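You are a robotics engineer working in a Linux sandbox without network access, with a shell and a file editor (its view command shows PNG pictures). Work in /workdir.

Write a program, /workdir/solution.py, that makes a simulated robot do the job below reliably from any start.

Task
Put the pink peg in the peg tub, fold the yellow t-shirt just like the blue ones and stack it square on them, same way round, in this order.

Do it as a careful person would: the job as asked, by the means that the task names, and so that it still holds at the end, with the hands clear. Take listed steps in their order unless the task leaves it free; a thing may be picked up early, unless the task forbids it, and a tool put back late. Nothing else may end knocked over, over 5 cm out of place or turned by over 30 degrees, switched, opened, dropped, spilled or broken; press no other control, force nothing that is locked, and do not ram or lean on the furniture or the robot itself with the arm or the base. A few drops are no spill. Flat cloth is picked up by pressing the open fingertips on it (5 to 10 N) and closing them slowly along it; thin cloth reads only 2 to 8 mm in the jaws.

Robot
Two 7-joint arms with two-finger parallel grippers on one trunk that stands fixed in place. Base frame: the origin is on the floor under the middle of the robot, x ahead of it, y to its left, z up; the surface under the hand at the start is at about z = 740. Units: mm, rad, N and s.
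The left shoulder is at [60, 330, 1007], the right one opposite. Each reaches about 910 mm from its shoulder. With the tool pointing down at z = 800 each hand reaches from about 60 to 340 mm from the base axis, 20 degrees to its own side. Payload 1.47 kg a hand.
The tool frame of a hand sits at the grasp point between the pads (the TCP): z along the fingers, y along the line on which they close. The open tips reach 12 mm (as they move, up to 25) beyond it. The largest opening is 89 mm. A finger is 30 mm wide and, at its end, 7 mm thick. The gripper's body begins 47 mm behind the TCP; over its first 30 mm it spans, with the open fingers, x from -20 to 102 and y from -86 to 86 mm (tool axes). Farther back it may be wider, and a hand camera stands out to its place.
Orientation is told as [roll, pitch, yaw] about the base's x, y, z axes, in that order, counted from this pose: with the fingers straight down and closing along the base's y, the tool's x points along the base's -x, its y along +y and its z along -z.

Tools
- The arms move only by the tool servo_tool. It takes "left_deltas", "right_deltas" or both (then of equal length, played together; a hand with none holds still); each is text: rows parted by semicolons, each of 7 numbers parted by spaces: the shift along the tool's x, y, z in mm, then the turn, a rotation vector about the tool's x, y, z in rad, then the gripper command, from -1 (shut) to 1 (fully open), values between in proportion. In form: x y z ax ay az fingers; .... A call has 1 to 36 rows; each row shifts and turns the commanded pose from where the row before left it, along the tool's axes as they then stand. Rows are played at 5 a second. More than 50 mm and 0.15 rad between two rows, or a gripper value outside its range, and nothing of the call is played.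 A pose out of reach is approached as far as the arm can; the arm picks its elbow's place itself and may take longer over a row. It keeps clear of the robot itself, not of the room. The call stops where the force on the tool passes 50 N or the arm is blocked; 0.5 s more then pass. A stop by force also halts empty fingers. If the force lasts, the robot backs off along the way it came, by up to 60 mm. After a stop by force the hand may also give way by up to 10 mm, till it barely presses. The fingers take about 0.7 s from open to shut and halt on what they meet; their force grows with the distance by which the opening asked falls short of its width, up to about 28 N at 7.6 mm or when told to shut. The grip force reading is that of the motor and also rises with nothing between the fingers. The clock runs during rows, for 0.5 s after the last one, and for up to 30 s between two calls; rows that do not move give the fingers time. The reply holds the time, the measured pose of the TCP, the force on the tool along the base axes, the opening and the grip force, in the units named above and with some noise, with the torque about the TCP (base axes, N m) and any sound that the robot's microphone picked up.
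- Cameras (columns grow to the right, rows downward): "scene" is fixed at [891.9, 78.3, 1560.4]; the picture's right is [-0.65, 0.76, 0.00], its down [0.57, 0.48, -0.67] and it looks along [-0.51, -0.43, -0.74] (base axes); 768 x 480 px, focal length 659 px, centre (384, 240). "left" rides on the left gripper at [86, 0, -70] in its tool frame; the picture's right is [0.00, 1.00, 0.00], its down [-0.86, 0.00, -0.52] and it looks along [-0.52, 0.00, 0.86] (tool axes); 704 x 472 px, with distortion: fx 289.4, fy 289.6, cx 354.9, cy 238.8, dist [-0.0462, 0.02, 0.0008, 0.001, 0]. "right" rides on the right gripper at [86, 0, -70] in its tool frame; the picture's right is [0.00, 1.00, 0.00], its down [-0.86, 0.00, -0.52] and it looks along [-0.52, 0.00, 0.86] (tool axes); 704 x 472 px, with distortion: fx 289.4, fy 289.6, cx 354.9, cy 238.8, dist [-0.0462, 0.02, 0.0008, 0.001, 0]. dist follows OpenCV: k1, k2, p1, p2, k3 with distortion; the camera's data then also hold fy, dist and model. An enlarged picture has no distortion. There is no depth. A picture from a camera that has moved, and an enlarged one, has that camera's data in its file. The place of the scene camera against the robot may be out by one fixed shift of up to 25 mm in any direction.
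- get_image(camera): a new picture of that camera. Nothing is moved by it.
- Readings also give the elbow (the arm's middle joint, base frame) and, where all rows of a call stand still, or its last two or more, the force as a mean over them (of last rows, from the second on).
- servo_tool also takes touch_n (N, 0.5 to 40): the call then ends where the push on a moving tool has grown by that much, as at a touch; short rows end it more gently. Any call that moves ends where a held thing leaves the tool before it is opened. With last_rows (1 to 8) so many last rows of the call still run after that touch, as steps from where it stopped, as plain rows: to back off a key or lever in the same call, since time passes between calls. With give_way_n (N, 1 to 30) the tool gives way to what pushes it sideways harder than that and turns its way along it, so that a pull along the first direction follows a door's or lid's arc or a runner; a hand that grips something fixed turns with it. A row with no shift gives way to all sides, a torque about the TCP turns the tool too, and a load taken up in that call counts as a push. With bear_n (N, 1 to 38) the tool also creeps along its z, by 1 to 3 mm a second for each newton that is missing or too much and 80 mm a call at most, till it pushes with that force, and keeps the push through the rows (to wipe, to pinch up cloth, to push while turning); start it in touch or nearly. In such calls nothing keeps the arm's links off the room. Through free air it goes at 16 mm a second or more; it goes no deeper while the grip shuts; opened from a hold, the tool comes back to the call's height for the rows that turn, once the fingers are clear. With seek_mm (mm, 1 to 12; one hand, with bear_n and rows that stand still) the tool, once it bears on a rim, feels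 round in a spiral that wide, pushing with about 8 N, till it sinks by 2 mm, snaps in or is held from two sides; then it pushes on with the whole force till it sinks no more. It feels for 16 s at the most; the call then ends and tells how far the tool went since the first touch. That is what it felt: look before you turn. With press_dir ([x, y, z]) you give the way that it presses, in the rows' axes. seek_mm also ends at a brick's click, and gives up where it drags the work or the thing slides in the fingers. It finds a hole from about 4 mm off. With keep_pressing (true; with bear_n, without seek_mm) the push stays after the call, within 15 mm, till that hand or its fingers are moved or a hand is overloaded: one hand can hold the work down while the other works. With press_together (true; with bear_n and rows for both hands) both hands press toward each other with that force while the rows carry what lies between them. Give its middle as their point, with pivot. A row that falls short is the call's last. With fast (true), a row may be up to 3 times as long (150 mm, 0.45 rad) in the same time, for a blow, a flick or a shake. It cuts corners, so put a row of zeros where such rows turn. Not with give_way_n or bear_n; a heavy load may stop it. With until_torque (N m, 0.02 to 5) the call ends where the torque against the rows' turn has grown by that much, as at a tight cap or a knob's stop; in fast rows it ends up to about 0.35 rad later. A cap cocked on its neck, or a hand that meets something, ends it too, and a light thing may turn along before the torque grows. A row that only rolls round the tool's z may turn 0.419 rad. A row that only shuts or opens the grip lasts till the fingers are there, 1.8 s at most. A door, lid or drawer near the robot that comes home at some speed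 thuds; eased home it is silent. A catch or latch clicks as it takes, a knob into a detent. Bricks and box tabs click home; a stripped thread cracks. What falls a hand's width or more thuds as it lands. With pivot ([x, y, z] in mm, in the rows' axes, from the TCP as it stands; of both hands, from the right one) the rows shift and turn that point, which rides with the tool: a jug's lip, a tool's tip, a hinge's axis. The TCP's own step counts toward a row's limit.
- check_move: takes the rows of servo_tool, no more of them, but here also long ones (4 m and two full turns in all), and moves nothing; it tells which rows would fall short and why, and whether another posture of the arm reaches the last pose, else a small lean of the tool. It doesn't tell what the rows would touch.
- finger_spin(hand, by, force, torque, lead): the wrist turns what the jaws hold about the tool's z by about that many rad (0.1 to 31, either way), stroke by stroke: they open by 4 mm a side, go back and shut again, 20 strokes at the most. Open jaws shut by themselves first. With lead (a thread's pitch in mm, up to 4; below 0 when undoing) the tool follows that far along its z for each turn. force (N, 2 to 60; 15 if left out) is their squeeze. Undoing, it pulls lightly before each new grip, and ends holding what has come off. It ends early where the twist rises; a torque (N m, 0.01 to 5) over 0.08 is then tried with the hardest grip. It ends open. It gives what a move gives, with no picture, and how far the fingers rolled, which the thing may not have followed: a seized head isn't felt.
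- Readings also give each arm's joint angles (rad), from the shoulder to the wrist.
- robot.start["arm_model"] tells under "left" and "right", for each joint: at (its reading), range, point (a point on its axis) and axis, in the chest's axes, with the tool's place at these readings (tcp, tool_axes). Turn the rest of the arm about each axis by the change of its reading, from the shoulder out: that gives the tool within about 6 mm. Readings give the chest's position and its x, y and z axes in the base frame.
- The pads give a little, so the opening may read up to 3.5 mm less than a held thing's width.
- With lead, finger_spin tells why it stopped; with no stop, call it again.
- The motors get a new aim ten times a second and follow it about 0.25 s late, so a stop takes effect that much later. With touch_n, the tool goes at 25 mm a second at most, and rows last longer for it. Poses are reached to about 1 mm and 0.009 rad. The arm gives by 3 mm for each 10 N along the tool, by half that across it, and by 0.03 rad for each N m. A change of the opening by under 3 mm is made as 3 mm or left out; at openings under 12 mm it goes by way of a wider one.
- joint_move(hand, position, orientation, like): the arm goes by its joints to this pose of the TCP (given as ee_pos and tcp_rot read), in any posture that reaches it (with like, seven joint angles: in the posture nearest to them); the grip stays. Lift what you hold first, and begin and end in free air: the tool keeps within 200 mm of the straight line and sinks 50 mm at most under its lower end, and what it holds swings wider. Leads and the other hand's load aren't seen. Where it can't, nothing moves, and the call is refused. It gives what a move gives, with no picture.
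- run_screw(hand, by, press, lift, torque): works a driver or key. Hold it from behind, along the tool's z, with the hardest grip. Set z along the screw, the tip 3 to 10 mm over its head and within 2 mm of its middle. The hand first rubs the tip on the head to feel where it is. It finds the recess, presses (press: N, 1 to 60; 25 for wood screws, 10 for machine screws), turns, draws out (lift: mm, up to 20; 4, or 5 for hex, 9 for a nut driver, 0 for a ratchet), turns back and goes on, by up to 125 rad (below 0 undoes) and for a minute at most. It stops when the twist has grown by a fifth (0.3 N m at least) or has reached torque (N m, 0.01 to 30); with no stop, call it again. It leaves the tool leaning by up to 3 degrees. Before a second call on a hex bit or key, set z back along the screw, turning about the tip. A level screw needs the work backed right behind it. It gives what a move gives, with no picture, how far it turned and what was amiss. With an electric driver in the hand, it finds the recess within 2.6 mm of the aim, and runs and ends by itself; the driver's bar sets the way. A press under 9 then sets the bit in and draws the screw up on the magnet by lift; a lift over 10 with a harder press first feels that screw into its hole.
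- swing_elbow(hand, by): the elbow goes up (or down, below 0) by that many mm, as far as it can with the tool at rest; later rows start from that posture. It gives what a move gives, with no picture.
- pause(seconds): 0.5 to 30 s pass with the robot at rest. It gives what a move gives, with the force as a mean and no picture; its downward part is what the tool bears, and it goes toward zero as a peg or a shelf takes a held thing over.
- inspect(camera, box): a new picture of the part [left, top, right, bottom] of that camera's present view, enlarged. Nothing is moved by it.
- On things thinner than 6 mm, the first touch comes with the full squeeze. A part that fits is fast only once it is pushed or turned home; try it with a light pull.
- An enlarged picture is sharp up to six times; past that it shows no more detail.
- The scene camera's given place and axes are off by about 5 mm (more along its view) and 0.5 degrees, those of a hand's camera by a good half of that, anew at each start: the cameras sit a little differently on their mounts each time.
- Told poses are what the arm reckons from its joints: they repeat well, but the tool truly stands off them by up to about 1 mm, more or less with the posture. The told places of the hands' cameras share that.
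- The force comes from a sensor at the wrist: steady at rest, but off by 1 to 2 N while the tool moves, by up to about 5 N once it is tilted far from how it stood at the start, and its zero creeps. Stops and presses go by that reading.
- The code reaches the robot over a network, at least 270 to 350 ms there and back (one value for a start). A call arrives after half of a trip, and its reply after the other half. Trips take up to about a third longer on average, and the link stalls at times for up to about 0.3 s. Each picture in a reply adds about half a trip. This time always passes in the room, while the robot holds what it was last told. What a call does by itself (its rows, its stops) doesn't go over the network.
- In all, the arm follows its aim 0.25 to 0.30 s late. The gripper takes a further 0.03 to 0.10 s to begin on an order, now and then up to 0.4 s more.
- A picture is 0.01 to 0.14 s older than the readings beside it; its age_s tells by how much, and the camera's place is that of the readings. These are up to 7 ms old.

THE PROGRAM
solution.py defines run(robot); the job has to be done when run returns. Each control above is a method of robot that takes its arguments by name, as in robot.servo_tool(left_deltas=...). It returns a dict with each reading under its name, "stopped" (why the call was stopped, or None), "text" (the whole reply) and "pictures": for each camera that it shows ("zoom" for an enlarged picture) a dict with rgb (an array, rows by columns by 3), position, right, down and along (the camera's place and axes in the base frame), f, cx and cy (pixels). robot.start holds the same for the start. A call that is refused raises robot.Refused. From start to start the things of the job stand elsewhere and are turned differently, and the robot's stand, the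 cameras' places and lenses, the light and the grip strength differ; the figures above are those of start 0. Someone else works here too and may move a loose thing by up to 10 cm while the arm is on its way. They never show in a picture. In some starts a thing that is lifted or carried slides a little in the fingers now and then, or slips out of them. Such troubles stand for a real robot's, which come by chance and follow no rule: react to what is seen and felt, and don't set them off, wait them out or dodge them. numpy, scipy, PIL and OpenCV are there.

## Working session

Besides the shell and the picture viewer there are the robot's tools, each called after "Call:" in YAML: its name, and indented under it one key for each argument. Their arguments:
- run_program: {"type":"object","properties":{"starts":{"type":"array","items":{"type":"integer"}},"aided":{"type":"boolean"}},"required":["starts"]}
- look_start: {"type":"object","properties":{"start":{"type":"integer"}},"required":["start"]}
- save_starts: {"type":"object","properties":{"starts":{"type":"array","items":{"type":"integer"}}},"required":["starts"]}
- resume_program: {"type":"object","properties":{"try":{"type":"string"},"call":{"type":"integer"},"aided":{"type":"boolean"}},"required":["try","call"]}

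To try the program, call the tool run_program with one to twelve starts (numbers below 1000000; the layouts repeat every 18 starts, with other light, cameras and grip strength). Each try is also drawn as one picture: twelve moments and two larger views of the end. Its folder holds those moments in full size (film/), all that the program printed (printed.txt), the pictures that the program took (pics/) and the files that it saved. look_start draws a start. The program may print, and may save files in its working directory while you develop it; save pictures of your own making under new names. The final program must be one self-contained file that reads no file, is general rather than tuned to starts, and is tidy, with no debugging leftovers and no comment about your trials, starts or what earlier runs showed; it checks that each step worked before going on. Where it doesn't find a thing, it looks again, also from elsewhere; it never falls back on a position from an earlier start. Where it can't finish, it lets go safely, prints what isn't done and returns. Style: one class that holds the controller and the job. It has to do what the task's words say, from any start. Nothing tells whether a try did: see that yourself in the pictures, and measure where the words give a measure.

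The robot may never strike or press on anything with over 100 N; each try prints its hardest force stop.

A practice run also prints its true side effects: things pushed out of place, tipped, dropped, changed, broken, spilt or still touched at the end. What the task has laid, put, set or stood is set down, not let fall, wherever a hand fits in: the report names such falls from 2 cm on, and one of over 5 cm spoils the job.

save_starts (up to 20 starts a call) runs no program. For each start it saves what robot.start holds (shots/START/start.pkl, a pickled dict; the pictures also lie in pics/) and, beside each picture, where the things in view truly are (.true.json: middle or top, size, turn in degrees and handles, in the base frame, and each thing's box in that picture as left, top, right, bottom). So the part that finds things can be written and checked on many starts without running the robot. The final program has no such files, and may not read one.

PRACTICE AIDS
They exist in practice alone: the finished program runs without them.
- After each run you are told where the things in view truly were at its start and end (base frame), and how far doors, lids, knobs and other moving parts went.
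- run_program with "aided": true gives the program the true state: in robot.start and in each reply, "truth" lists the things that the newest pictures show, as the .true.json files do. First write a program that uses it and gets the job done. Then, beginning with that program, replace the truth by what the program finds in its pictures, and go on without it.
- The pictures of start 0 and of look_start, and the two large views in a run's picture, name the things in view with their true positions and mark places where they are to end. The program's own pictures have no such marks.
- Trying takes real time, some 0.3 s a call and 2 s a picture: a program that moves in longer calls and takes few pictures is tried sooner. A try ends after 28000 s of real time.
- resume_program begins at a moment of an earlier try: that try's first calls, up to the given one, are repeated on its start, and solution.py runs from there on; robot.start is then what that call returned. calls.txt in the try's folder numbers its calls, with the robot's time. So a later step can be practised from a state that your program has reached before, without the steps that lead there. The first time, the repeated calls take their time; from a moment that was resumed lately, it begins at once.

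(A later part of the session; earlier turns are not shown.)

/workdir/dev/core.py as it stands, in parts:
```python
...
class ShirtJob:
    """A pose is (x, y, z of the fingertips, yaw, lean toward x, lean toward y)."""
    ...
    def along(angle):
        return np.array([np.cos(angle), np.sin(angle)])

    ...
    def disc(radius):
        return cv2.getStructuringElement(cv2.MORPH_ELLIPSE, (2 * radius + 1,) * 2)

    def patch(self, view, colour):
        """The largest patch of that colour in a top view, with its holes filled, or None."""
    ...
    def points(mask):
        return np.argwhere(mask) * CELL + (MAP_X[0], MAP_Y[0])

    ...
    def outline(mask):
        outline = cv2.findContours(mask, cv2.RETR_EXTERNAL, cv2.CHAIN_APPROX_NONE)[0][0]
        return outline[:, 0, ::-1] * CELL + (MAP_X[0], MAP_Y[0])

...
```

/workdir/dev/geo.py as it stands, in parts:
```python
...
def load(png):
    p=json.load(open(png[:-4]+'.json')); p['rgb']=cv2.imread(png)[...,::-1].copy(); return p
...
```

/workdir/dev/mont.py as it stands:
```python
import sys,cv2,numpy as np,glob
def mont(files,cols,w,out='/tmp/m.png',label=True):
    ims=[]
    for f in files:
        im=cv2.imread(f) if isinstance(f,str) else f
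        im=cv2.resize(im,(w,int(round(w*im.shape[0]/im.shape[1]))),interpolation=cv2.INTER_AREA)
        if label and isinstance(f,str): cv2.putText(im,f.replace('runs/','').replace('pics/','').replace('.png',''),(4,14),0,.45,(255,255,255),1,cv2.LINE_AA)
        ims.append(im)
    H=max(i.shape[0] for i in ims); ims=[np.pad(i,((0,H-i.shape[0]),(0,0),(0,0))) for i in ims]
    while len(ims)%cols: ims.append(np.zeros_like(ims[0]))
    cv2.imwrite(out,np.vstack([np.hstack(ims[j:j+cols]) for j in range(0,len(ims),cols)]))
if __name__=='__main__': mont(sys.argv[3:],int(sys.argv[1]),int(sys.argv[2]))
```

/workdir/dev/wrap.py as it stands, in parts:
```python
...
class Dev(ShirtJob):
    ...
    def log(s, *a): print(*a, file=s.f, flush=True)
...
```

Call:
run_program:
  starts: [0,1,2,3,6,7,8,10,11,13,15,16]
  aided: true

```text
start 0: the program ran to its end; ended at 234 s after 97 calls; force stops 0; side effects: none; picture: runs/012_start0/film.png
truly, at the start (base frame, mm): pink peg middle [682.0, -441.0, 748.0], turned 118.0 degrees; tee peg tub top [665.0, -595.0, 744.0], turned -90.0 degrees; yellow t-shirt middle [528.0, -135.0, 774.0], its own corners (two of the hem, then the upper outer ends) [[465.0, -108.0, 742.0], [516.0, -130.0, 741.0], [518.0, -232.0, 741.0], [505.0, -36.0, 745.0]], the middle of its top edge [610.0, -175.0, 742.0], 21% lying open; folded blue t-shirt middle [484.0, -549.0, 771.0], turned -88.0 degrees; folded blue t-shirt middle [482.0, -545.0, 750.0], turned -91.0 degrees; peg tub middle [665.0, -595.0, 757.0], turned -90.0 degrees
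truly, at the end (base frame, mm): pink peg middle [664.0, -590.0, 752.0], turned 91.0 degrees; tee peg tub top [665.0, -595.0, 744.0], turned -90.0 degrees; yellow t-shirt middle [473.0, -8.0, 742.0], its own corners (two of the hem, then the upper outer ends) [[306.0, 176.0, 700.0], [596.0, 215.0, 742.0], [726.0, -83.0, 747.0], [309.0, -118.0, 670.0]], the middle of its top edge [493.0, -89.0, 742.0], 77% lying open; folded blue t-shirt middle [484.0, -549.0, 771.0], turned -88.0 degrees; folded blue t-shirt middle [482.0, -545.0, 750.0], turned -91.0 degrees; peg tub middle [665.0, -595.0, 757.0], turned -90.0 degrees

start 1: the program ran to its end; ended at 252 s after 106 calls; force stops 0; side effects: none; picture: runs/012_start1/film.png
truly, at the start (base frame, mm): pink peg middle [572.0, -147.0, 748.0], turned -72.0 degrees; tee peg tub top [665.0, -395.0, 744.0], turned -90.0 degrees; yellow t-shirt middle [597.0, 47.0, 774.0], its own corners (two of the hem, then the upper outer ends) [[531.0, 65.0, 742.0], [584.0, 50.0, 741.0], [600.0, -51.0, 741.0], [561.0, 142.0, 745.0]], the middle of its top edge [684.0, 18.0, 742.0], 21% lying open; folded blue t-shirt middle [483.0, -333.0, 771.0], turned -89.0 degrees; folded blue t-shirt middle [481.0, -330.0, 750.0], turned -91.0 degrees
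truly, at the end (base frame, mm): pink peg middle [667.0, -401.0, 752.0], turned 91.0 degrees; tee peg tub top [665.0, -395.0, 744.0], turned -90.0 degrees; yellow t-shirt middle [433.0, 61.0, 748.0], its own corners (two of the hem, then the upper outer ends) [[554.0, 201.0, 742.0], [645.0, -61.0, 742.0], [363.0, -181.0, 749.0], [402.0, 238.0, 750.0]], the middle of its top edge [438.0, 60.0, 746.0], 62% lying open; folded blue t-shirt middle [483.0, -333.0, 771.0], turned -89.0 degrees; folded blue t-shirt middle [481.0, -330.0, 750.0], turned -91.0 degrees; peg tub middle [665.0, -395.0, 757.0], turned -90.0 degrees

start 2: the program ran to its end; ended at 239 s after 102 calls; force stops 0; side effects: none; picture: runs/012_start2/film.png
truly, at the start (base frame, mm): pink peg middle [751.0, -253.0, 748.0], turned -169.0 degrees; tee peg tub top [665.0, -395.0, 744.0], turned -90.0 degrees; yellow t-shirt middle [519.0, 163.0, 774.0], its own corners (two of the hem, then the upper outer ends) [[451.0, 175.0, 742.0], [506.0, 164.0, 741.0], [530.0, 66.0, 741.0], [475.0, 254.0, 745.0]], the middle of its top edge [608.0, 142.0, 742.0], 21% lying open; folded blue t-shirt middle [482.0, -333.0, 771.0], turned -89.0 degrees; folded blue t-shirt middle [480.0, -330.0, 750.0], turned -91.0 degrees; peg tub middle [665.0, -395.0, 757.0], turned -90.0 degrees
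truly, at the end (base frame, mm): pink peg middle [669.0, -392.0, 752.0], turned 91.0 degrees; tee peg tub top [665.0, -395.0, 744.0], turned -90.0 degrees; yellow t-shirt middle [465.0, 12.0, 751.0], its own corners (two of the hem, then the upper outer ends) [[497.0, -145.0, 752.0], [431.0, -131.0, 761.0], [346.0, 165.0, 770.0], [612.0, -57.0, 754.0]], the middle of its top edge [529.0, 169.0, 747.0], 64% lying open; folded blue t-shirt middle [482.0, -333.0, 771.0], turned -89.0 degrees; folded blue t-shirt middle [480.0, -330.0, 750.0], turned -91.0 degrees; peg tub middle [665.0, -395.0, 757.0], turned -90.0 degrees

start 3: the program ran to its end; ended at 280 s after 113 calls; force stops 0; side effects: none; picture: runs/012_start3/film.png
truly, at the start (base frame, mm): pink peg middle [618.0, -19.0, 748.0], turned 106.0 degrees; tee peg tub top [665.0, -295.0, 744.0], turned -90.0 degrees; yellow t-shirt middle [563.0, 171.0, 774.0], its own corners (two of the hem, then the upper outer ends) [[501.0, 200.0, 742.0], [551.0, 176.0, 741.0], [549.0, 74.0, 741.0], [544.0, 270.0, 745.0]], the middle of its top edge [644.0, 127.0, 742.0], 21% lying open; folded blue t-shirt middle [482.0, -207.0, 771.0], turned -89.0 degrees; folded blue t-shirt middle [480.0, -204.0, 750.0], turned -92.0 degrees; peg tub middle [665.0, -295.0, 757.0], turned -90.0 degrees
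truly, at the end (base frame, mm): pink peg middle [665.0, -297.0, 752.0], turned 91.0 degrees; tee peg tub top [665.0, -295.0, 744.0], turned -90.0 degrees; yellow t-shirt middle [410.0, 174.0, 745.0], its own corners (two of the hem, then the upper outer ends) [[595.0, 349.0, 743.0], [612.0, 34.0, 753.0], [334.0, -67.0, 743.0], [308.0, 335.0, 695.0]], the middle of its top edge [417.0, 169.0, 746.0], 67% lying open; peg tub middle [665.0, -295.0, 757.0], turned -90.0 degrees; folded blue t-shirt middle [482.0, -207.0, 771.0], turned -89.0 degrees; folded blue t-shirt middle [480.0, -204.0, 750.0], turned -92.0 degrees

start 6: the program ran to its end; ended at 342 s after 156 calls; force stops 0; side effects: none; picture: runs/012_start6/film.png
truly, at the start (base frame, mm): pink peg middle [740.0, 101.0, 748.0], turned 116.0 degrees; tee peg tub top [715.0, -145.0, 744.0], turned -90.0 degrees; yellow t-shirt middle [580.0, 397.0, 774.0], its own corners (two of the hem, then the upper outer ends) [[514.0, 415.0, 742.0], [567.0, 400.0, 741.0], [583.0, 299.0, 741.0], [544.0, 492.0, 745.0]], the middle of its top edge [667.0, 368.0, 742.0], 21% lying open; folded blue t-shirt middle [533.0, -83.0, 771.0], turned -89.0 degrees; folded blue t-shirt middle [531.0, -80.0, 750.0], turned -91.0 degrees
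truly, at the end (base frame, mm): pink peg middle [740.0, 101.0, 748.0], turned 117.0 degrees; tee peg tub top [715.0, -145.0, 744.0], turned -90.0 degrees; yellow t-shirt middle [455.0, 241.0, 739.0], its own corners (two of the hem, then the upper outer ends) [[641.0, 78.0, 742.0], [643.0, 385.0, 742.0], [400.0, 478.0, 744.0], [355.0, 65.0, 657.0]], the middle of its top edge [441.0, 230.0, 746.0], 66% lying open; folded blue t-shirt middle [533.0, -83.0, 771.0], turned -89.0 degrees
retrying: the peg is no longer where it was
retrying: the peg is no longer where it was
retrying: the peg is no longer where it was
retrying: the peg is no longer where it was
retrying: the peg is no longer where it was
retrying: the peg is no longer where it was

start 7: the program ran to its end; ended at 249 s after 105 calls; force stops 0; side effects: none; picture: runs/012_start7/film.png
truly, at the start (base frame, mm): pink peg middle [670.0, -84.0, 748.0], turned 117.0 degrees; tee peg tub top [760.0, -252.0, 744.0], turned -54.0 degrees; yellow t-shirt middle [629.0, 201.0, 774.0], its own corners (two of the hem, then the upper outer ends) [[561.0, 212.0, 742.0], [616.0, 202.0, 741.0], [641.0, 104.0, 741.0], [584.0, 291.0, 745.0]], the middle of its top edge [718.0, 180.0, 742.0], 21% lying open; folded blue t-shirt middle [542.0, -285.0, 771.0], turned -87.0 degrees; folded blue t-shirt middle [541.0, -280.0, 750.0], turned -90.0 degrees; peg tub middle [760.0, -252.0, 757.0], turned -54.0 degrees
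truly, at the end (base frame, mm): pink peg middle [768.0, -252.0, 752.0], turned 128.0 degrees; tee peg tub top [760.0, -252.0, 744.0], turned -54.0 degrees; yellow t-shirt middle [469.0, 9.0, 751.0], its own corners (two of the hem, then the upper outer ends) [[441.0, 95.0, 748.0], [423.0, 63.0, 771.0], [672.0, 109.0, 744.0], [415.0, -151.0, 750.0]], the middle of its top edge [554.0, -96.0, 745.0], 50% lying open; folded blue t-shirt middle [542.0, -285.0, 771.0], turned -87.0 degrees; folded blue t-shirt middle [541.0, -280.0, 750.0], turned -90.0 degrees; peg tub middle [760.0, -252.0, 757.0], turned -54.0 degrees

start 8: the program ran to its end; ended at 248 s after 106 calls; force stops 0; side effects: none; picture: runs/012_start8/film.png
truly, at the start (base frame, mm): pink peg middle [695.0, -85.0, 748.0], turned -76.0 degrees; tee peg tub top [765.0, -345.0, 744.0], turned -90.0 degrees; yellow t-shirt middle [658.0, 74.0, 774.0], its own corners (two of the hem, then the upper outer ends) [[591.0, 88.0, 742.0], [645.0, 76.0, 741.0], [666.0, -24.0, 741.0], [617.0, 166.0, 745.0]], the middle of its top edge [746.0, 49.0, 742.0], 21% lying open; folded blue t-shirt middle [583.0, -283.0, 771.0], turned -89.0 degrees; folded blue t-shirt middle [581.0, -280.0, 750.0], turned -91.0 degrees
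truly, at the end (base frame, mm): pink peg middle [770.0, -346.0, 752.0], turned 105.0 degrees; tee peg tub top [765.0, -345.0, 744.0], turned -90.0 degrees; yellow t-shirt middle [569.0, 1.0, 744.0], its own corners (two of the hem, then the upper outer ends) [[606.0, -139.0, 748.0], [398.0, -155.0, 696.0], [435.0, 164.0, 763.0], [814.0, -1.0, 749.0]], the middle of its top edge [629.0, 175.0, 742.0], 78% lying open; folded blue t-shirt middle [583.0, -283.0, 771.0], turned -89.0 degrees; folded blue t-shirt middle [581.0, -280.0, 750.0], turned -91.0 degrees; peg tub middle [765.0, -345.0, 757.0], turned -90.0 degrees

start 10: the program ran to its end; ended at 255 s after 100 calls; force stops 0; side effects: none; picture: runs/012_start10/film.png
truly, at the start (base frame, mm): pink peg middle [759.0, -321.0, 748.0], turned -96.0 degrees; tee peg tub top [665.0, -495.0, 744.0], turned -90.0 degrees; yellow t-shirt middle [502.0, 63.0, 774.0], its own corners (two of the hem, then the upper outer ends) [[434.0, 52.0, 742.0], [489.0, 60.0, 741.0], [545.0, -25.0, 741.0], [430.0, 134.0, 745.0]], the middle of its top edge [593.0, 73.0, 742.0], 21% lying open; folded blue t-shirt middle [561.0, -300.0, 771.0], turned -78.0 degrees; folded blue t-shirt middle [560.0, -291.0, 750.0], turned -81.0 degrees; peg tub middle [665.0, -495.0, 757.0], turned -90.0 degrees
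truly, at the end (base frame, mm): pink peg middle [662.0, -498.0, 752.0], turned 90.0 degrees; tee peg tub top [665.0, -495.0, 744.0], turned -90.0 degrees; yellow t-shirt middle [419.0, 27.0, 751.0], its own corners (two of the hem, then the upper outer ends) [[389.0, 154.0, 752.0], [298.0, 48.0, 756.0], [580.0, 107.0, 741.0], [362.0, -175.0, 757.0]], the middle of its top edge [525.0, -111.0, 742.0], 53% lying open; folded blue t-shirt middle [561.0, -300.0, 771.0], turned -78.0 degrees; peg tub middle [665.0, -495.0, 757.0], turned -90.0 degrees; folded blue t-shirt middle [560.0, -291.0, 750.0], turned -81.0 degrees

start 11: the program ran to its end; ended at 343 s after 156 calls; force stops 0; side effects: none; picture: runs/012_start11/film.png
truly, at the start (base frame, mm): pink peg middle [748.0, 137.0, 748.0], turned 157.0 degrees; tee peg tub top [665.0, -195.0, 744.0], turned -90.0 degrees; yellow t-shirt middle [462.0, 324.0, 774.0], its own corners (two of the hem, then the upper outer ends) [[394.0, 317.0, 742.0], [449.0, 322.0, 741.0], [499.0, 233.0, 741.0], [395.0, 399.0, 745.0]], the middle of its top edge [554.0, 327.0, 742.0], 21% lying open; folded blue t-shirt middle [483.0, -133.0, 771.0], turned -89.0 degrees; folded blue t-shirt middle [481.0, -130.0, 750.0], turned -91.0 degrees; peg tub middle [665.0, -195.0, 757.0], turned -90.0 degrees
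truly, at the end (base frame, mm): pink peg middle [747.0, 136.0, 748.0], turned 156.0 degrees; tee peg tub top [665.0, -195.0, 744.0], turned -90.0 degrees; yellow t-shirt middle [466.0, 194.0, 748.0], its own corners (two of the hem, then the upper outer ends) [[478.0, -2.0, 752.0], [442.0, 65.0, 749.0], [346.0, 393.0, 764.0], [666.0, 121.0, 741.0]], the middle of its top edge [537.0, 341.0, 747.0], 71% lying open; peg tub middle [665.0, -195.0, 757.0], turned -90.0 degrees; folded blue t-shirt middle [483.0, -133.0, 771.0], turned -89.0 degrees; folded blue t-shirt middle [481.0, -130.0, 750.0], turned -91.0 degrees
retrying: the peg is no longer where it was
retrying: the peg is no longer where it was
retrying: the peg is no longer where it was
retrying: the peg is no longer where it was
retrying: the peg is no longer where it was
retrying: the peg is no longer where it was

start 13: the program ran to its end; ended at 261 s after 108 calls; force stops 0; side effects: none; picture: runs/012_start13/film.png
truly, at the start (base frame, mm): pink peg middle [535.0, -108.0, 748.0], turned 88.0 degrees; tee peg tub top [701.0, -292.0, 744.0], turned 9.0 degrees; yellow t-shirt middle [477.0, 130.0, 774.0], its own corners (two of the hem, then the upper outer ends) [[413.0, 102.0, 742.0], [465.0, 123.0, 741.0], [540.0, 55.0, 741.0], [389.0, 181.0, 745.0]], the middle of its top edge [563.0, 161.0, 742.0], 21% lying open; folded blue t-shirt middle [486.0, -350.0, 771.0], turned -88.0 degrees; folded blue t-shirt middle [485.0, -346.0, 750.0], turned -90.0 degrees
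truly, at the end (base frame, mm): pink peg middle [703.0, -295.0, 752.0], turned 7.0 degrees; tee peg tub top [701.0, -292.0, 744.0], turned 9.0 degrees; yellow t-shirt middle [415.0, 25.0, 743.0], its own corners (two of the hem, then the upper outer ends) [[573.0, 211.0, 742.0], [629.0, -101.0, 753.0], [366.0, -223.0, 747.0], [308.0, 186.0, 679.0]], the middle of its top edge [415.0, 22.0, 746.0], 67% lying open; folded blue t-shirt middle [486.0, -350.0, 771.0], turned -88.0 degrees; folded blue t-shirt middle [485.0, -346.0, 750.0], turned -90.0 degrees; peg tub middle [701.0, -292.0, 757.0], turned 9.0 degrees

start 15: the program ran to its end; ended at 235 s after 102 calls; force stops 0; side effects: none; picture: runs/012_start15/film.png
truly, at the start (base frame, mm): pink peg middle [755.0, 141.0, 748.0], turned 73.0 degrees; tee peg tub top [715.0, -45.0, 744.0], turned -90.0 degrees; yellow t-shirt middle [642.0, 419.0, 774.0], its own corners (two of the hem, then the upper outer ends) [[574.0, 410.0, 742.0], [629.0, 417.0, 741.0], [683.0, 330.0, 741.0], [572.0, 492.0, 745.0]], the middle of its top edge [733.0, 426.0, 742.0], 21% lying open; folded blue t-shirt middle [531.0, 23.0, 771.0], turned -87.0 degrees; folded blue t-shirt middle [530.0, 27.0, 750.0], turned -90.0 degrees; peg tub middle [715.0, -45.0, 757.0], turned -90.0 degrees
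truly, at the end (base frame, mm): pink peg middle [755.0, 141.0, 748.0], turned 73.0 degrees; tee peg tub top [715.0, -45.0, 744.0], turned -90.0 degrees; yellow t-shirt middle [465.0, 394.0, 746.0], its own corners (two of the hem, then the upper outer ends) [[614.0, 447.0, 745.0], [394.0, 641.0, 748.0], [609.0, 480.0, 749.0], [463.0, 164.0, 745.0]], the middle of its top edge [508.0, 247.0, 742.0], 53% lying open
retrying: the peg is out of reach
retrying: the peg is out of reach
retrying: the peg is out of reach
retrying: the peg is out of reach
retrying: the peg is out of reach
retrying: the peg is out of reach

start 16: the program ran to its end; ended at 272 s after 107 calls; force stops 0; side effects: none; picture: runs/012_start16/film.png
truly, at the start (base frame, mm): pink peg middle [672.0, 144.0, 748.0], turned -125.0 degrees; tee peg tub top [665.0, -95.0, 744.0], turned -90.0 degrees; yellow t-shirt middle [566.0, 385.0, 774.0], its own corners (two of the hem, then the upper outer ends) [[497.0, 389.0, 742.0], [553.0, 385.0, 741.0], [588.0, 289.0, 741.0], [512.0, 470.0, 745.0]], the middle of its top edge [657.0, 374.0, 742.0], 21% lying open; folded blue t-shirt middle [482.0, -34.0, 771.0], turned -87.0 degrees; folded blue t-shirt middle [481.0, -30.0, 750.0], turned -90.0 degrees; peg tub middle [665.0, -95.0, 757.0], turned -90.0 degrees
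truly, at the end (base frame, mm): pink peg middle [670.0, -86.0, 752.0], turned 91.0 degrees; tee peg tub top [665.0, -95.0, 744.0], turned -90.0 degrees; yellow t-shirt middle [408.0, 276.0, 754.0], its own corners (two of the hem, then the upper outer ends) [[479.0, 360.0, 759.0], [394.0, 466.0, 742.0], [577.0, 335.0, 741.0], [340.0, 81.0, 750.0]], the middle of its top edge [341.0, 252.0, 742.0], 39% lying open
```

```bash
cd /workdir; cat > dev/seq.py <<'E'
import sys,glob,cv2,numpy as np
sys.path.insert(0,'/workdir/dev'); from mont import mont
# usage: seq.py RUN WIDTH COLS starts...
run,w,cols=sys.argv[1],int(sys.argv[2]),int(sys.argv[3]); fs=[]
for st in sys.argv[4:]:
    g=sorted(glob.glob(f'/workdir/runs/{run}_start{st}/v*_yellow.png'))
    for i,f in enumerate(g):
        im=cv2.imread(f)[20:]; cv2.putText(im,f'{st}:'+f.split('/')[-1][1:3],(250,14),0,.55,(255,255,255),1,cv2.LINE_AA); fs.append(im)
    while len(fs)%cols: fs.append(np.zeros_like(fs[0]))
mont(fs,cols,w)
E
python3 dev/seq.py 012 300 6 0 1 2 3 6 7; cp /tmp/m.png /tmp/m1.png;  python3 dev/seq.py 012 300 6 8 10 11 13 15 16; for s in 0 1 2 3 6 7 8 10 11 13 15 16; do echo $s $(grep -E 'SPAN|TROUBLE|no pair' runs/012_start$s/log.txt | grep -v peg| cut -c1-60 | sed 's/\.[0-9]*//') $(grep '^#' runs/012_start$s/log.txt | tail -1 | cut -d' ' -f3); done; grep -h check runs/012_start*/log.txt | cut -d' ' -f3- | sort | uniq -c | cut -c1-400
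```

```text
0 SPAN 363 SPAN 353 SPAN 427 SPAN 345 1059/234
1 SPAN 388 SPAN 323 SPAN 467 SPAN 340 SPAN 388 1098/251
2 SPAN 358 SPAN 333 SPAN 348 SPAN 376 1132/238
3 SPAN 397 SPAN 289 SPAN 438 SPAN 291 SPAN 457 1345/280
6 SPAN 426 SPAN 439 SPAN 348 SPAN 441 1202/341
7 SPAN 463 SPAN 361 SPAN 337 SPAN 336 SPAN 371 1119/248
8 SPAN 386 SPAN 348 SPAN 507 SPAN 325 1104/247
10 SPAN 365 SPAN 360 SPAN 406 SPAN 358 1147/255
11 SPAN 398 SPAN 298 SPAN 448 SPAN 345 SPAN 415 1342/342
13 SPAN 402 SPAN 318 SPAN 460 SPAN 321 SPAN 468 1155/260
15 no pair SPAN 355 SPAN 362 SPAN 444 SPAN 489 1154/234
16 SPAN 468 SPAN 320 SPAN 428 SPAN 420 1192/271
     53 every row is in reach
```

View /tmp/m1.png

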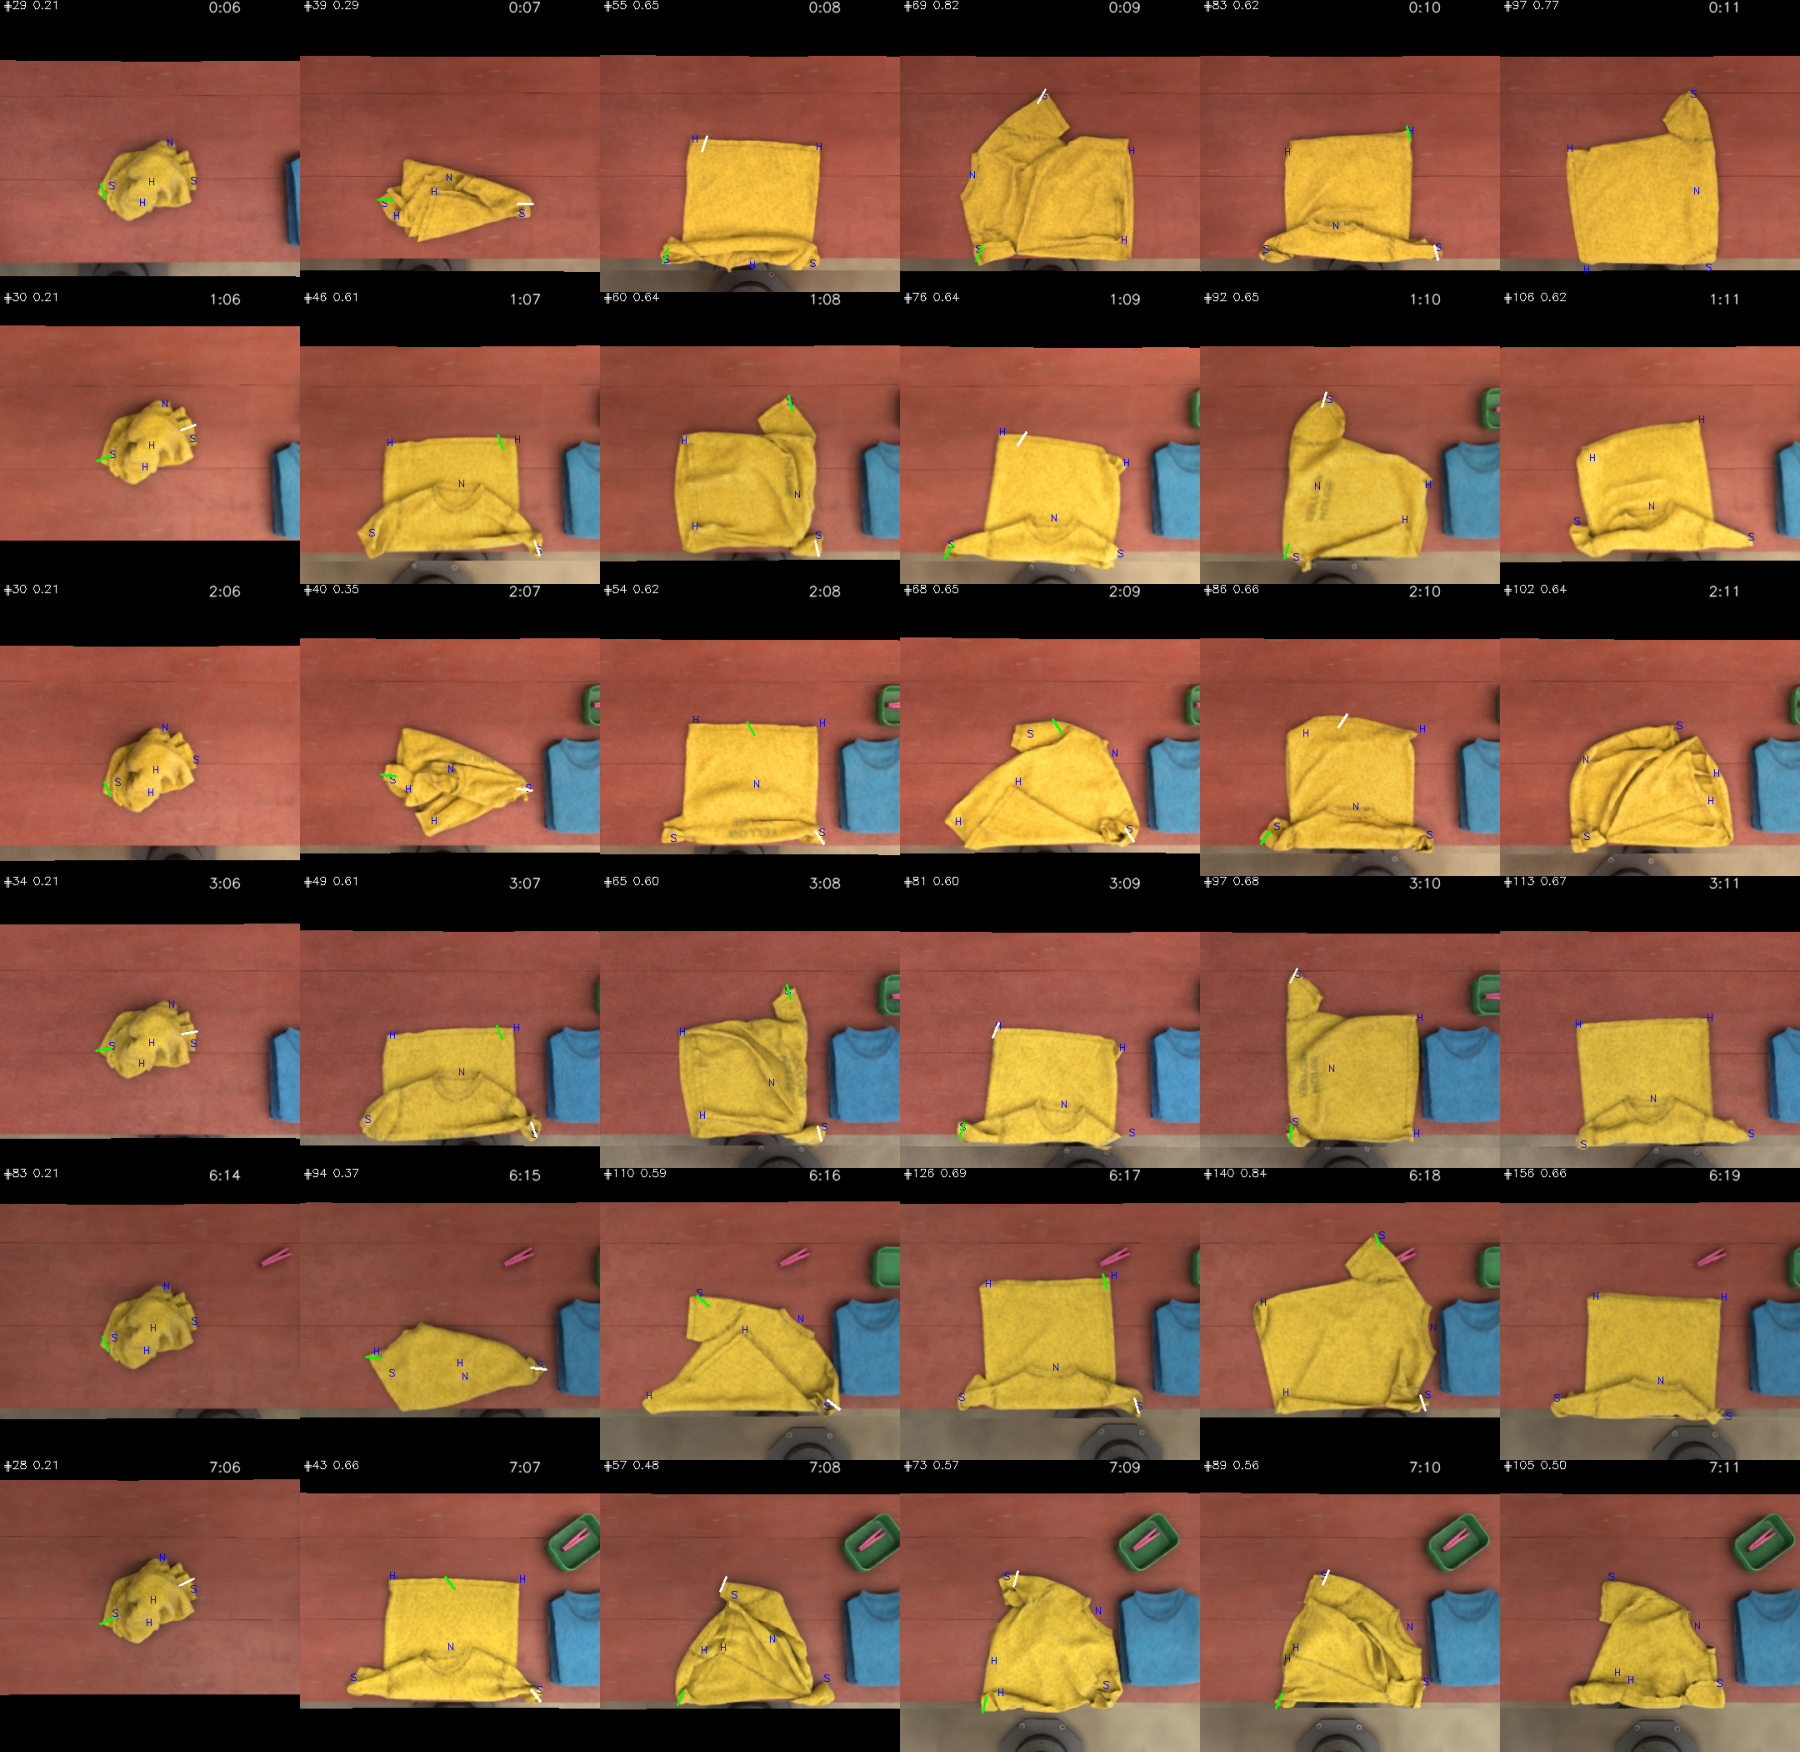

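View /tmp/m.png

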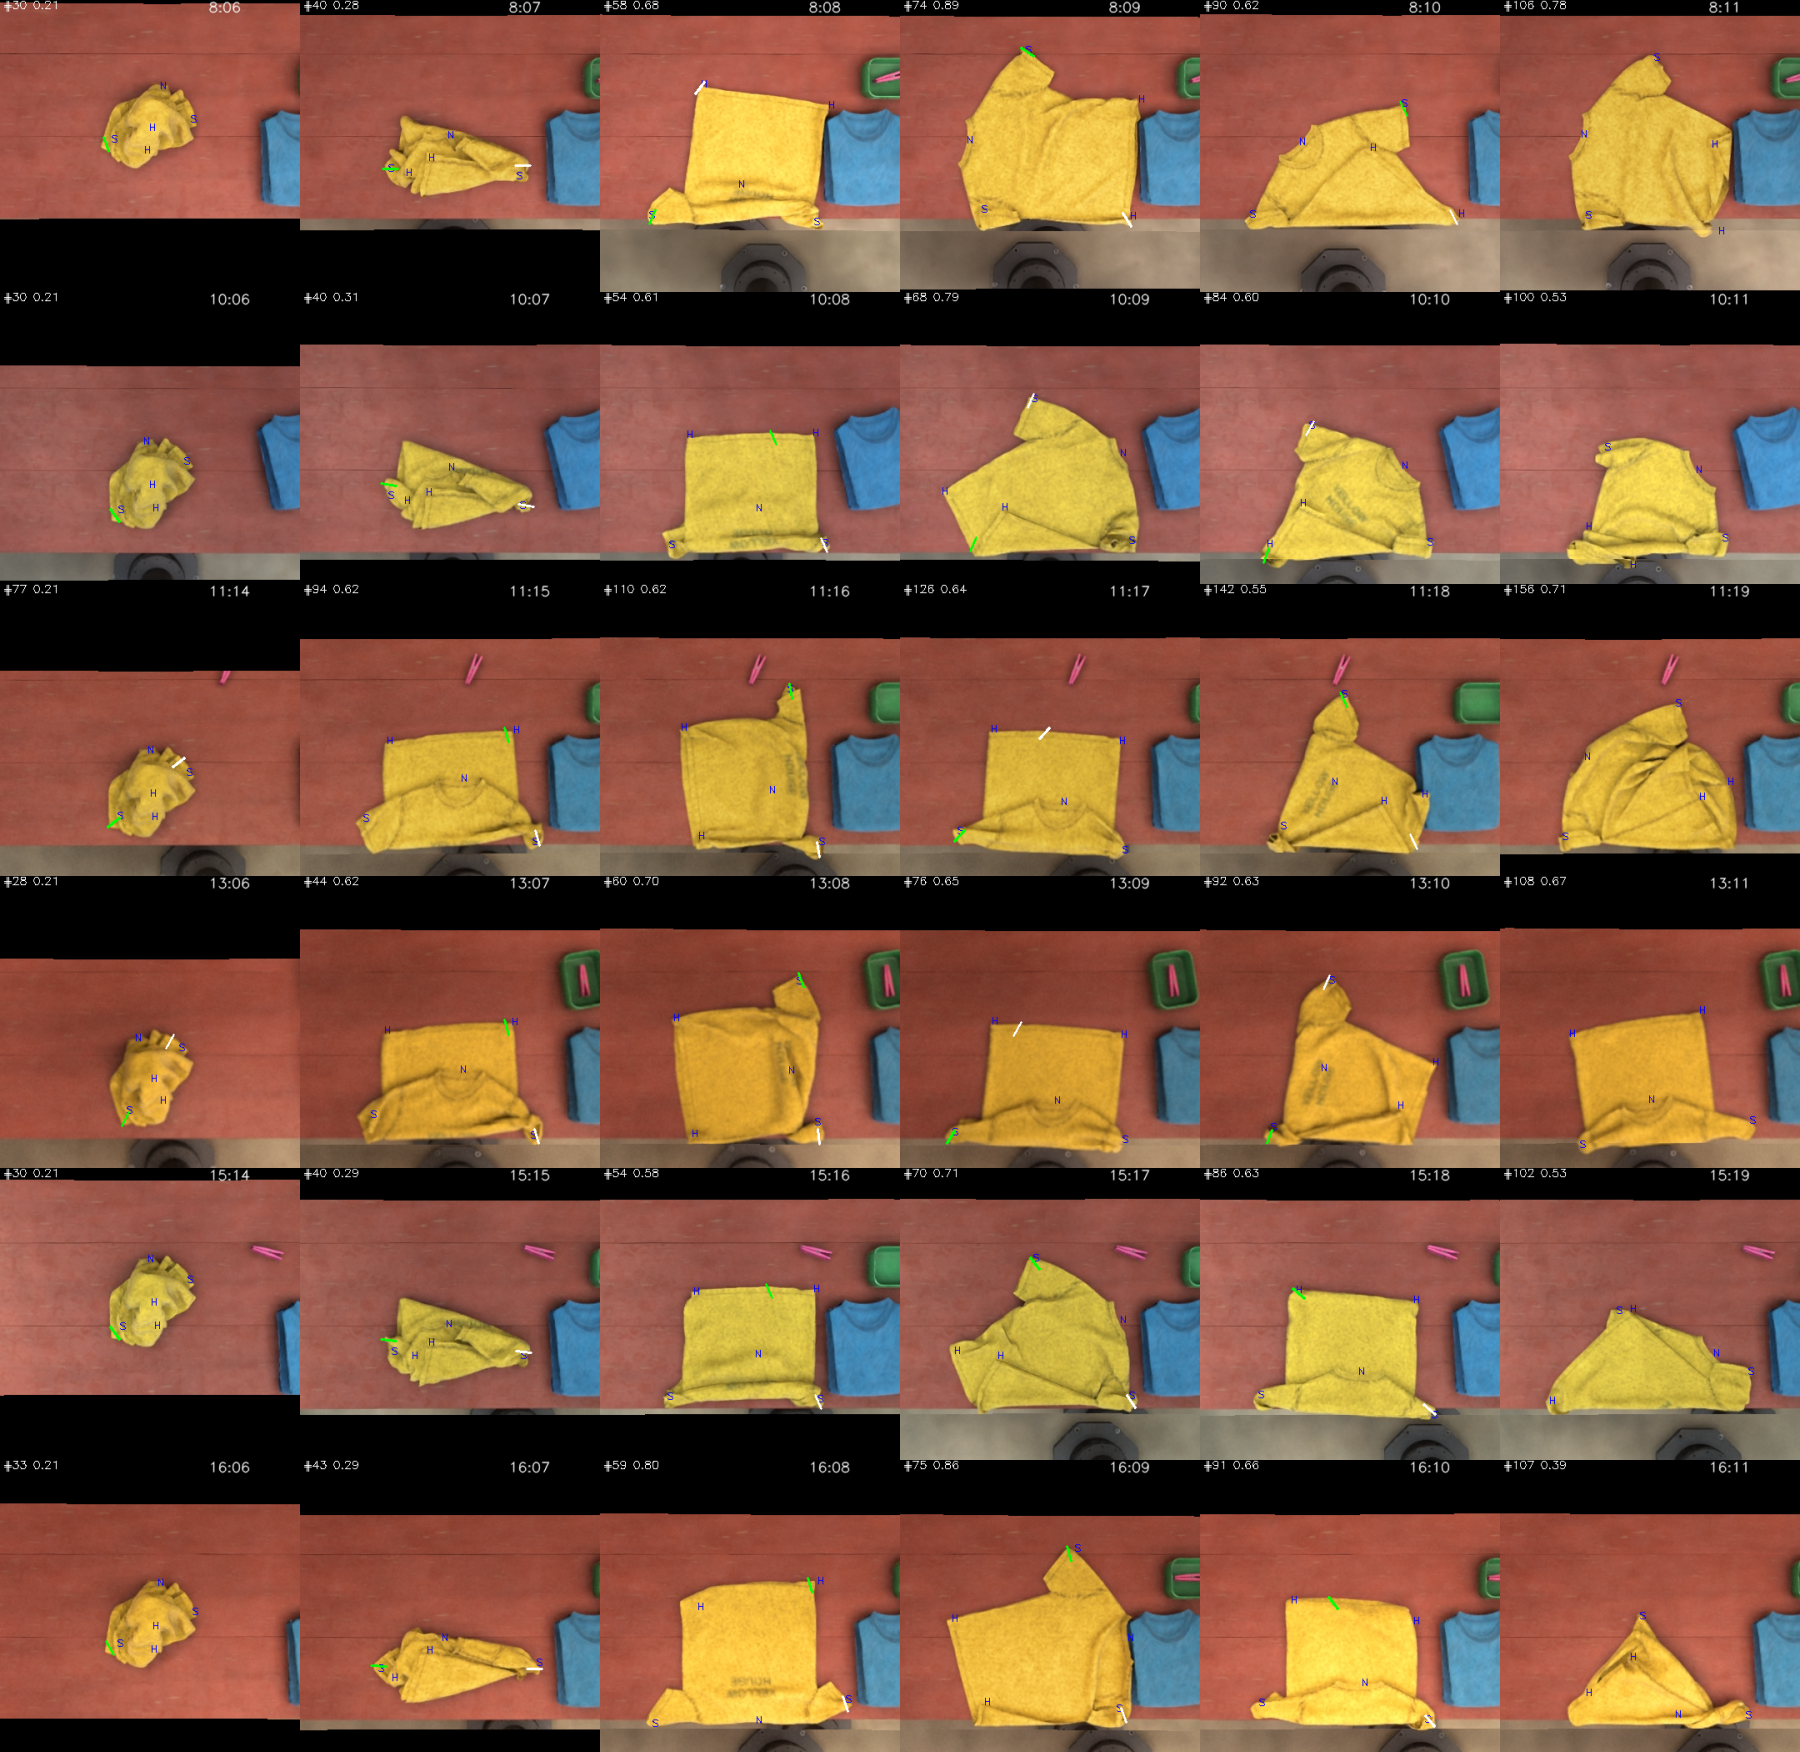

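```bash
cd /workdir; cat > /tmp/fit.py <<'E'
import sys,pickle,glob,numpy as np,cv2
sys.path.insert(0,'/workdir'); sys.path.insert(0,'/workdir/dev')
import core as S
from mont import mont
class R: start=pickle.load(open('/workdir/shots/0/start.pkl','rb'))
j=S.ShirtJob(R)
def hem(mask):
    pts=j.points(mask); best=None
    for a in np.radians(np.arange(0,360,1.5)):
        up=j.along(a); left=j.along(a+np.pi/2)
        v=pts@up; u=pts@left; v0=np.partition(v,250)[250]-2
        cap=v<v0+130; mid=np.median(u[cap])
        ins=cap&(v>v0-1)&(np.abs(u-mid)<156)
        miss=(312*130/4-ins.sum())+(cap.sum()-ins.sum())
        if best is None or miss<best[0]: best=miss,a,v0,mid
    miss,a,v0,mid=best; up=j.along(a); left=j.along(a+np.pi/2)
    o=j.outline(mask); o=o[o@up<v0+100]
    return miss/(312*130/4),a,[o[np.argmax(o@(sg*left-up))] for sg in (1,-1)]
for f in sorted(glob.glob('runs/012_*/v*.pkl')):
    d=pickle.load(open(f,'rb')); view=cv2.imdecode(d['view'],1); mask=j.patch(view,'yellow')
    m,a,c=hem(mask); H=np.array(d['truth']['own_corners'])[:2,:2]
    e=min(np.linalg.norm(H-np.array(c),axis=1).max(),np.linalg.norm(H[::-1]-np.array(c),axis=1).max())
    # print
    g=view.astype(float); core=cv2.erode(mask,j.disc(5))>0
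    ratio=cv2.GaussianBlur(g[...,2]/(g[...,1]+1),(0,0),1.2); base=np.median(ratio[core])
    rg=cv2.GaussianBlur(g[...,0]/(g[...,1]+1),(0,0),1.2); b2=np.median(rg[core])
    if m<.25: print(f[14:-4],'%.3f'%m,int(np.degrees(a)),int(e),' print',[(int(((ratio-base>t)&core).sum())) for t in (.06,.1,.15,.2)],int(((ratio-base>.08)&(rg-b2<-.02)&core).sum()))
E
python3 /tmp/fit.py | sort -k2 -n
```

```text
8/v08 0.009 172 6  print [353, 11, 0, 0] 94
3/v11 0.014 183 4  print [37, 0, 0, 0] 1
6/v17 0.015 181 12  print [106, 0, 0, 0] 1
15/v18 0.017 174 10  print [36, 0, 0, 0] 1
0/v08 0.019 177 10  print [290, 23, 0, 0] 4
2/v08 0.019 178 7  print [214, 5, 0, 0] 27
10/v08 0.022 181 5  print [255, 0, 0, 0] 24
6/v19 0.024 177 12  print [448, 147, 28, 4] 160
7/v07 0.025 178 6  print [131, 2, 0, 0] 2
11/v17 0.027 177 9  print [933, 89, 0, 0] 239
3/v07 0.031 183 6  print [124, 29, 0, 0] 9
13/v09 0.032 177 7  print [582, 140, 9, 0] 272
0/v10 0.033 184 34  print [176, 0, 0, 0] 15
13/v11 0.033 189 3  print [249, 41, 1, 0] 111
13/v08 0.035 277 20  print [379, 15, 3, 0] 71
11/v15 0.037 184 5  print [96, 2, 0, 0] 10
11/v16 0.037 277 24  print [150, 0, 0, 0] 25
15/v16 0.037 181 6  print [93, 0, 0, 0] 0
3/v09 0.038 174 21  print [137, 8, 0, 0] 9
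13/v07 0.043 184 5  print [369, 59, 6, 0] 137
8/v09 0.044 85 13  print [298, 0, 0, 0] 1
1/v07 0.046 183 8  print [485, 20, 0, 0] 117
3/v10 0.046 87 13  print [430, 24, 0, 0] 63
1/v09 0.050 169 12  print [733, 280, 31, 0] 450
16/v08 0.054 183 46  print [1095, 59, 0, 0] 285
16/v10 0.054 177 36  print [357, 2, 0, 0] 35
1/v11 0.056 193 34  print [964, 45, 0, 0] 188
0/v09 0.068 91 43  print [239, 0, 0, 0] 0
7/v09 0.079 1 288  print [260, 3, 0, 0] 33
2/v10 0.080 174 33  print [294, 25, 0, 0] 77
6/v18 0.085 283 43  print [82, 3, 0, 0] 0
16/v09 0.095 285 55  print [523, 16, 0, 0] 73
0/v11 0.097 358 316  print [95, 9, 0, 0] 21
7/v10 0.102 248 189  print [162, 2, 0, 0] 8
2/v07 0.106 156 252  print [801, 33, 0, 0] 212
7/v08 0.112 238 166  print [353, 26, 0, 0] 85
7/v11 0.116 358 235  print [225, 13, 0, 0] 33
1/v08 0.120 271 54  print [784, 84, 3, 0] 254
13/v10 0.121 358 322  print [314, 13, 0, 0] 78
2/v09 0.123 114 372  print [345, 14, 6, 0] 25
1/v10 0.129 3 268  print [724, 46, 6, 0] 124
10/v10 0.142 160 309  print [169, 0, 0, 0] 3
11/v18 0.143 357 290  print [197, 29, 6, 0] 25
3/v08 0.143 358 298  print [369, 27, 0, 0] 82
8/v11 0.147 79 61  print [422, 64, 0, 0] 98
6/v16 0.148 171 267  print [130, 25, 0, 0] 5
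2/v11 0.151 114 156  print [1036, 20, 0, 0] 190
11/v19 0.153 207 318  print [199, 0, 0, 0] 6
15/v19 0.154 228 23  print [51, 2, 0, 0] 2
10/v09 0.155 150 321  print [77, 13, 0, 0] 9
15/v17 0.155 145 315  print [35, 0, 0, 0] 0
15/v15 0.160 162 242  print [101, 0, 0, 0] 0
10/v07 0.161 159 253  print [84, 0, 0, 0] 0
10/v11 0.162 115 290  print [383, 68, 0, 0] 13
6/v15 0.164 14 207  print [3, 0, 0, 0] 0
8/v10 0.169 193 291  print [42, 0, 0, 0] 1
16/v11 0.182 229 113  print [725, 13, 0, 0] 106
0/v07 0.188 14 244  print [73, 4, 0, 0] 0
8/v07 0.199 10 244  print [129, 3, 0, 0] 10
16/v07 0.221 14 274  print [148, 0, 0, 0] 2
```

```bash
cd /workdir; cat > /tmp/pr.py <<'E'
import sys,pickle,glob,numpy as np,cv2
sys.path.insert(0,'/workdir/dev')
import core as S
from mont import mont
class R: start=pickle.load(open('/workdir/shots/0/start.pkl','rb'))
j=S.ShirtJob(R); ims=[]
for n in ['16/v08','10/v10','3/v10','13/v10','8/v08','2/v08','1/v09','16/v09']:
    d=pickle.load(open('runs/012_start'+n+'.pkl','rb')); view=cv2.imdecode(d['view'],1); mask=j.patch(view,'yellow')
    x,y,w,h=cv2.boundingRect(mask); sl=np.s_[y:y+220,x:x+240]
    g=np.log(cv2.GaussianBlur(view.astype(np.float32),(0,0),1.5)+5); core=cv2.erode(mask,j.disc(3))>0
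    g=g-np.median(g[core],axis=0)
    f=lambda a:np.repeat(np.clip(128+a*core*800,0,255).astype('u1')[sl][...,None],3,2)
    ims.append(np.vstack([view[sl][...,::-1],f(g[...,0]-g[...,1]),f(g[...,2]-g[...,1]),f(g[...,1]/2)]))
mont(ims,8,240)
E
python3 /tmp/pr.py
```

```text
(no output)
```

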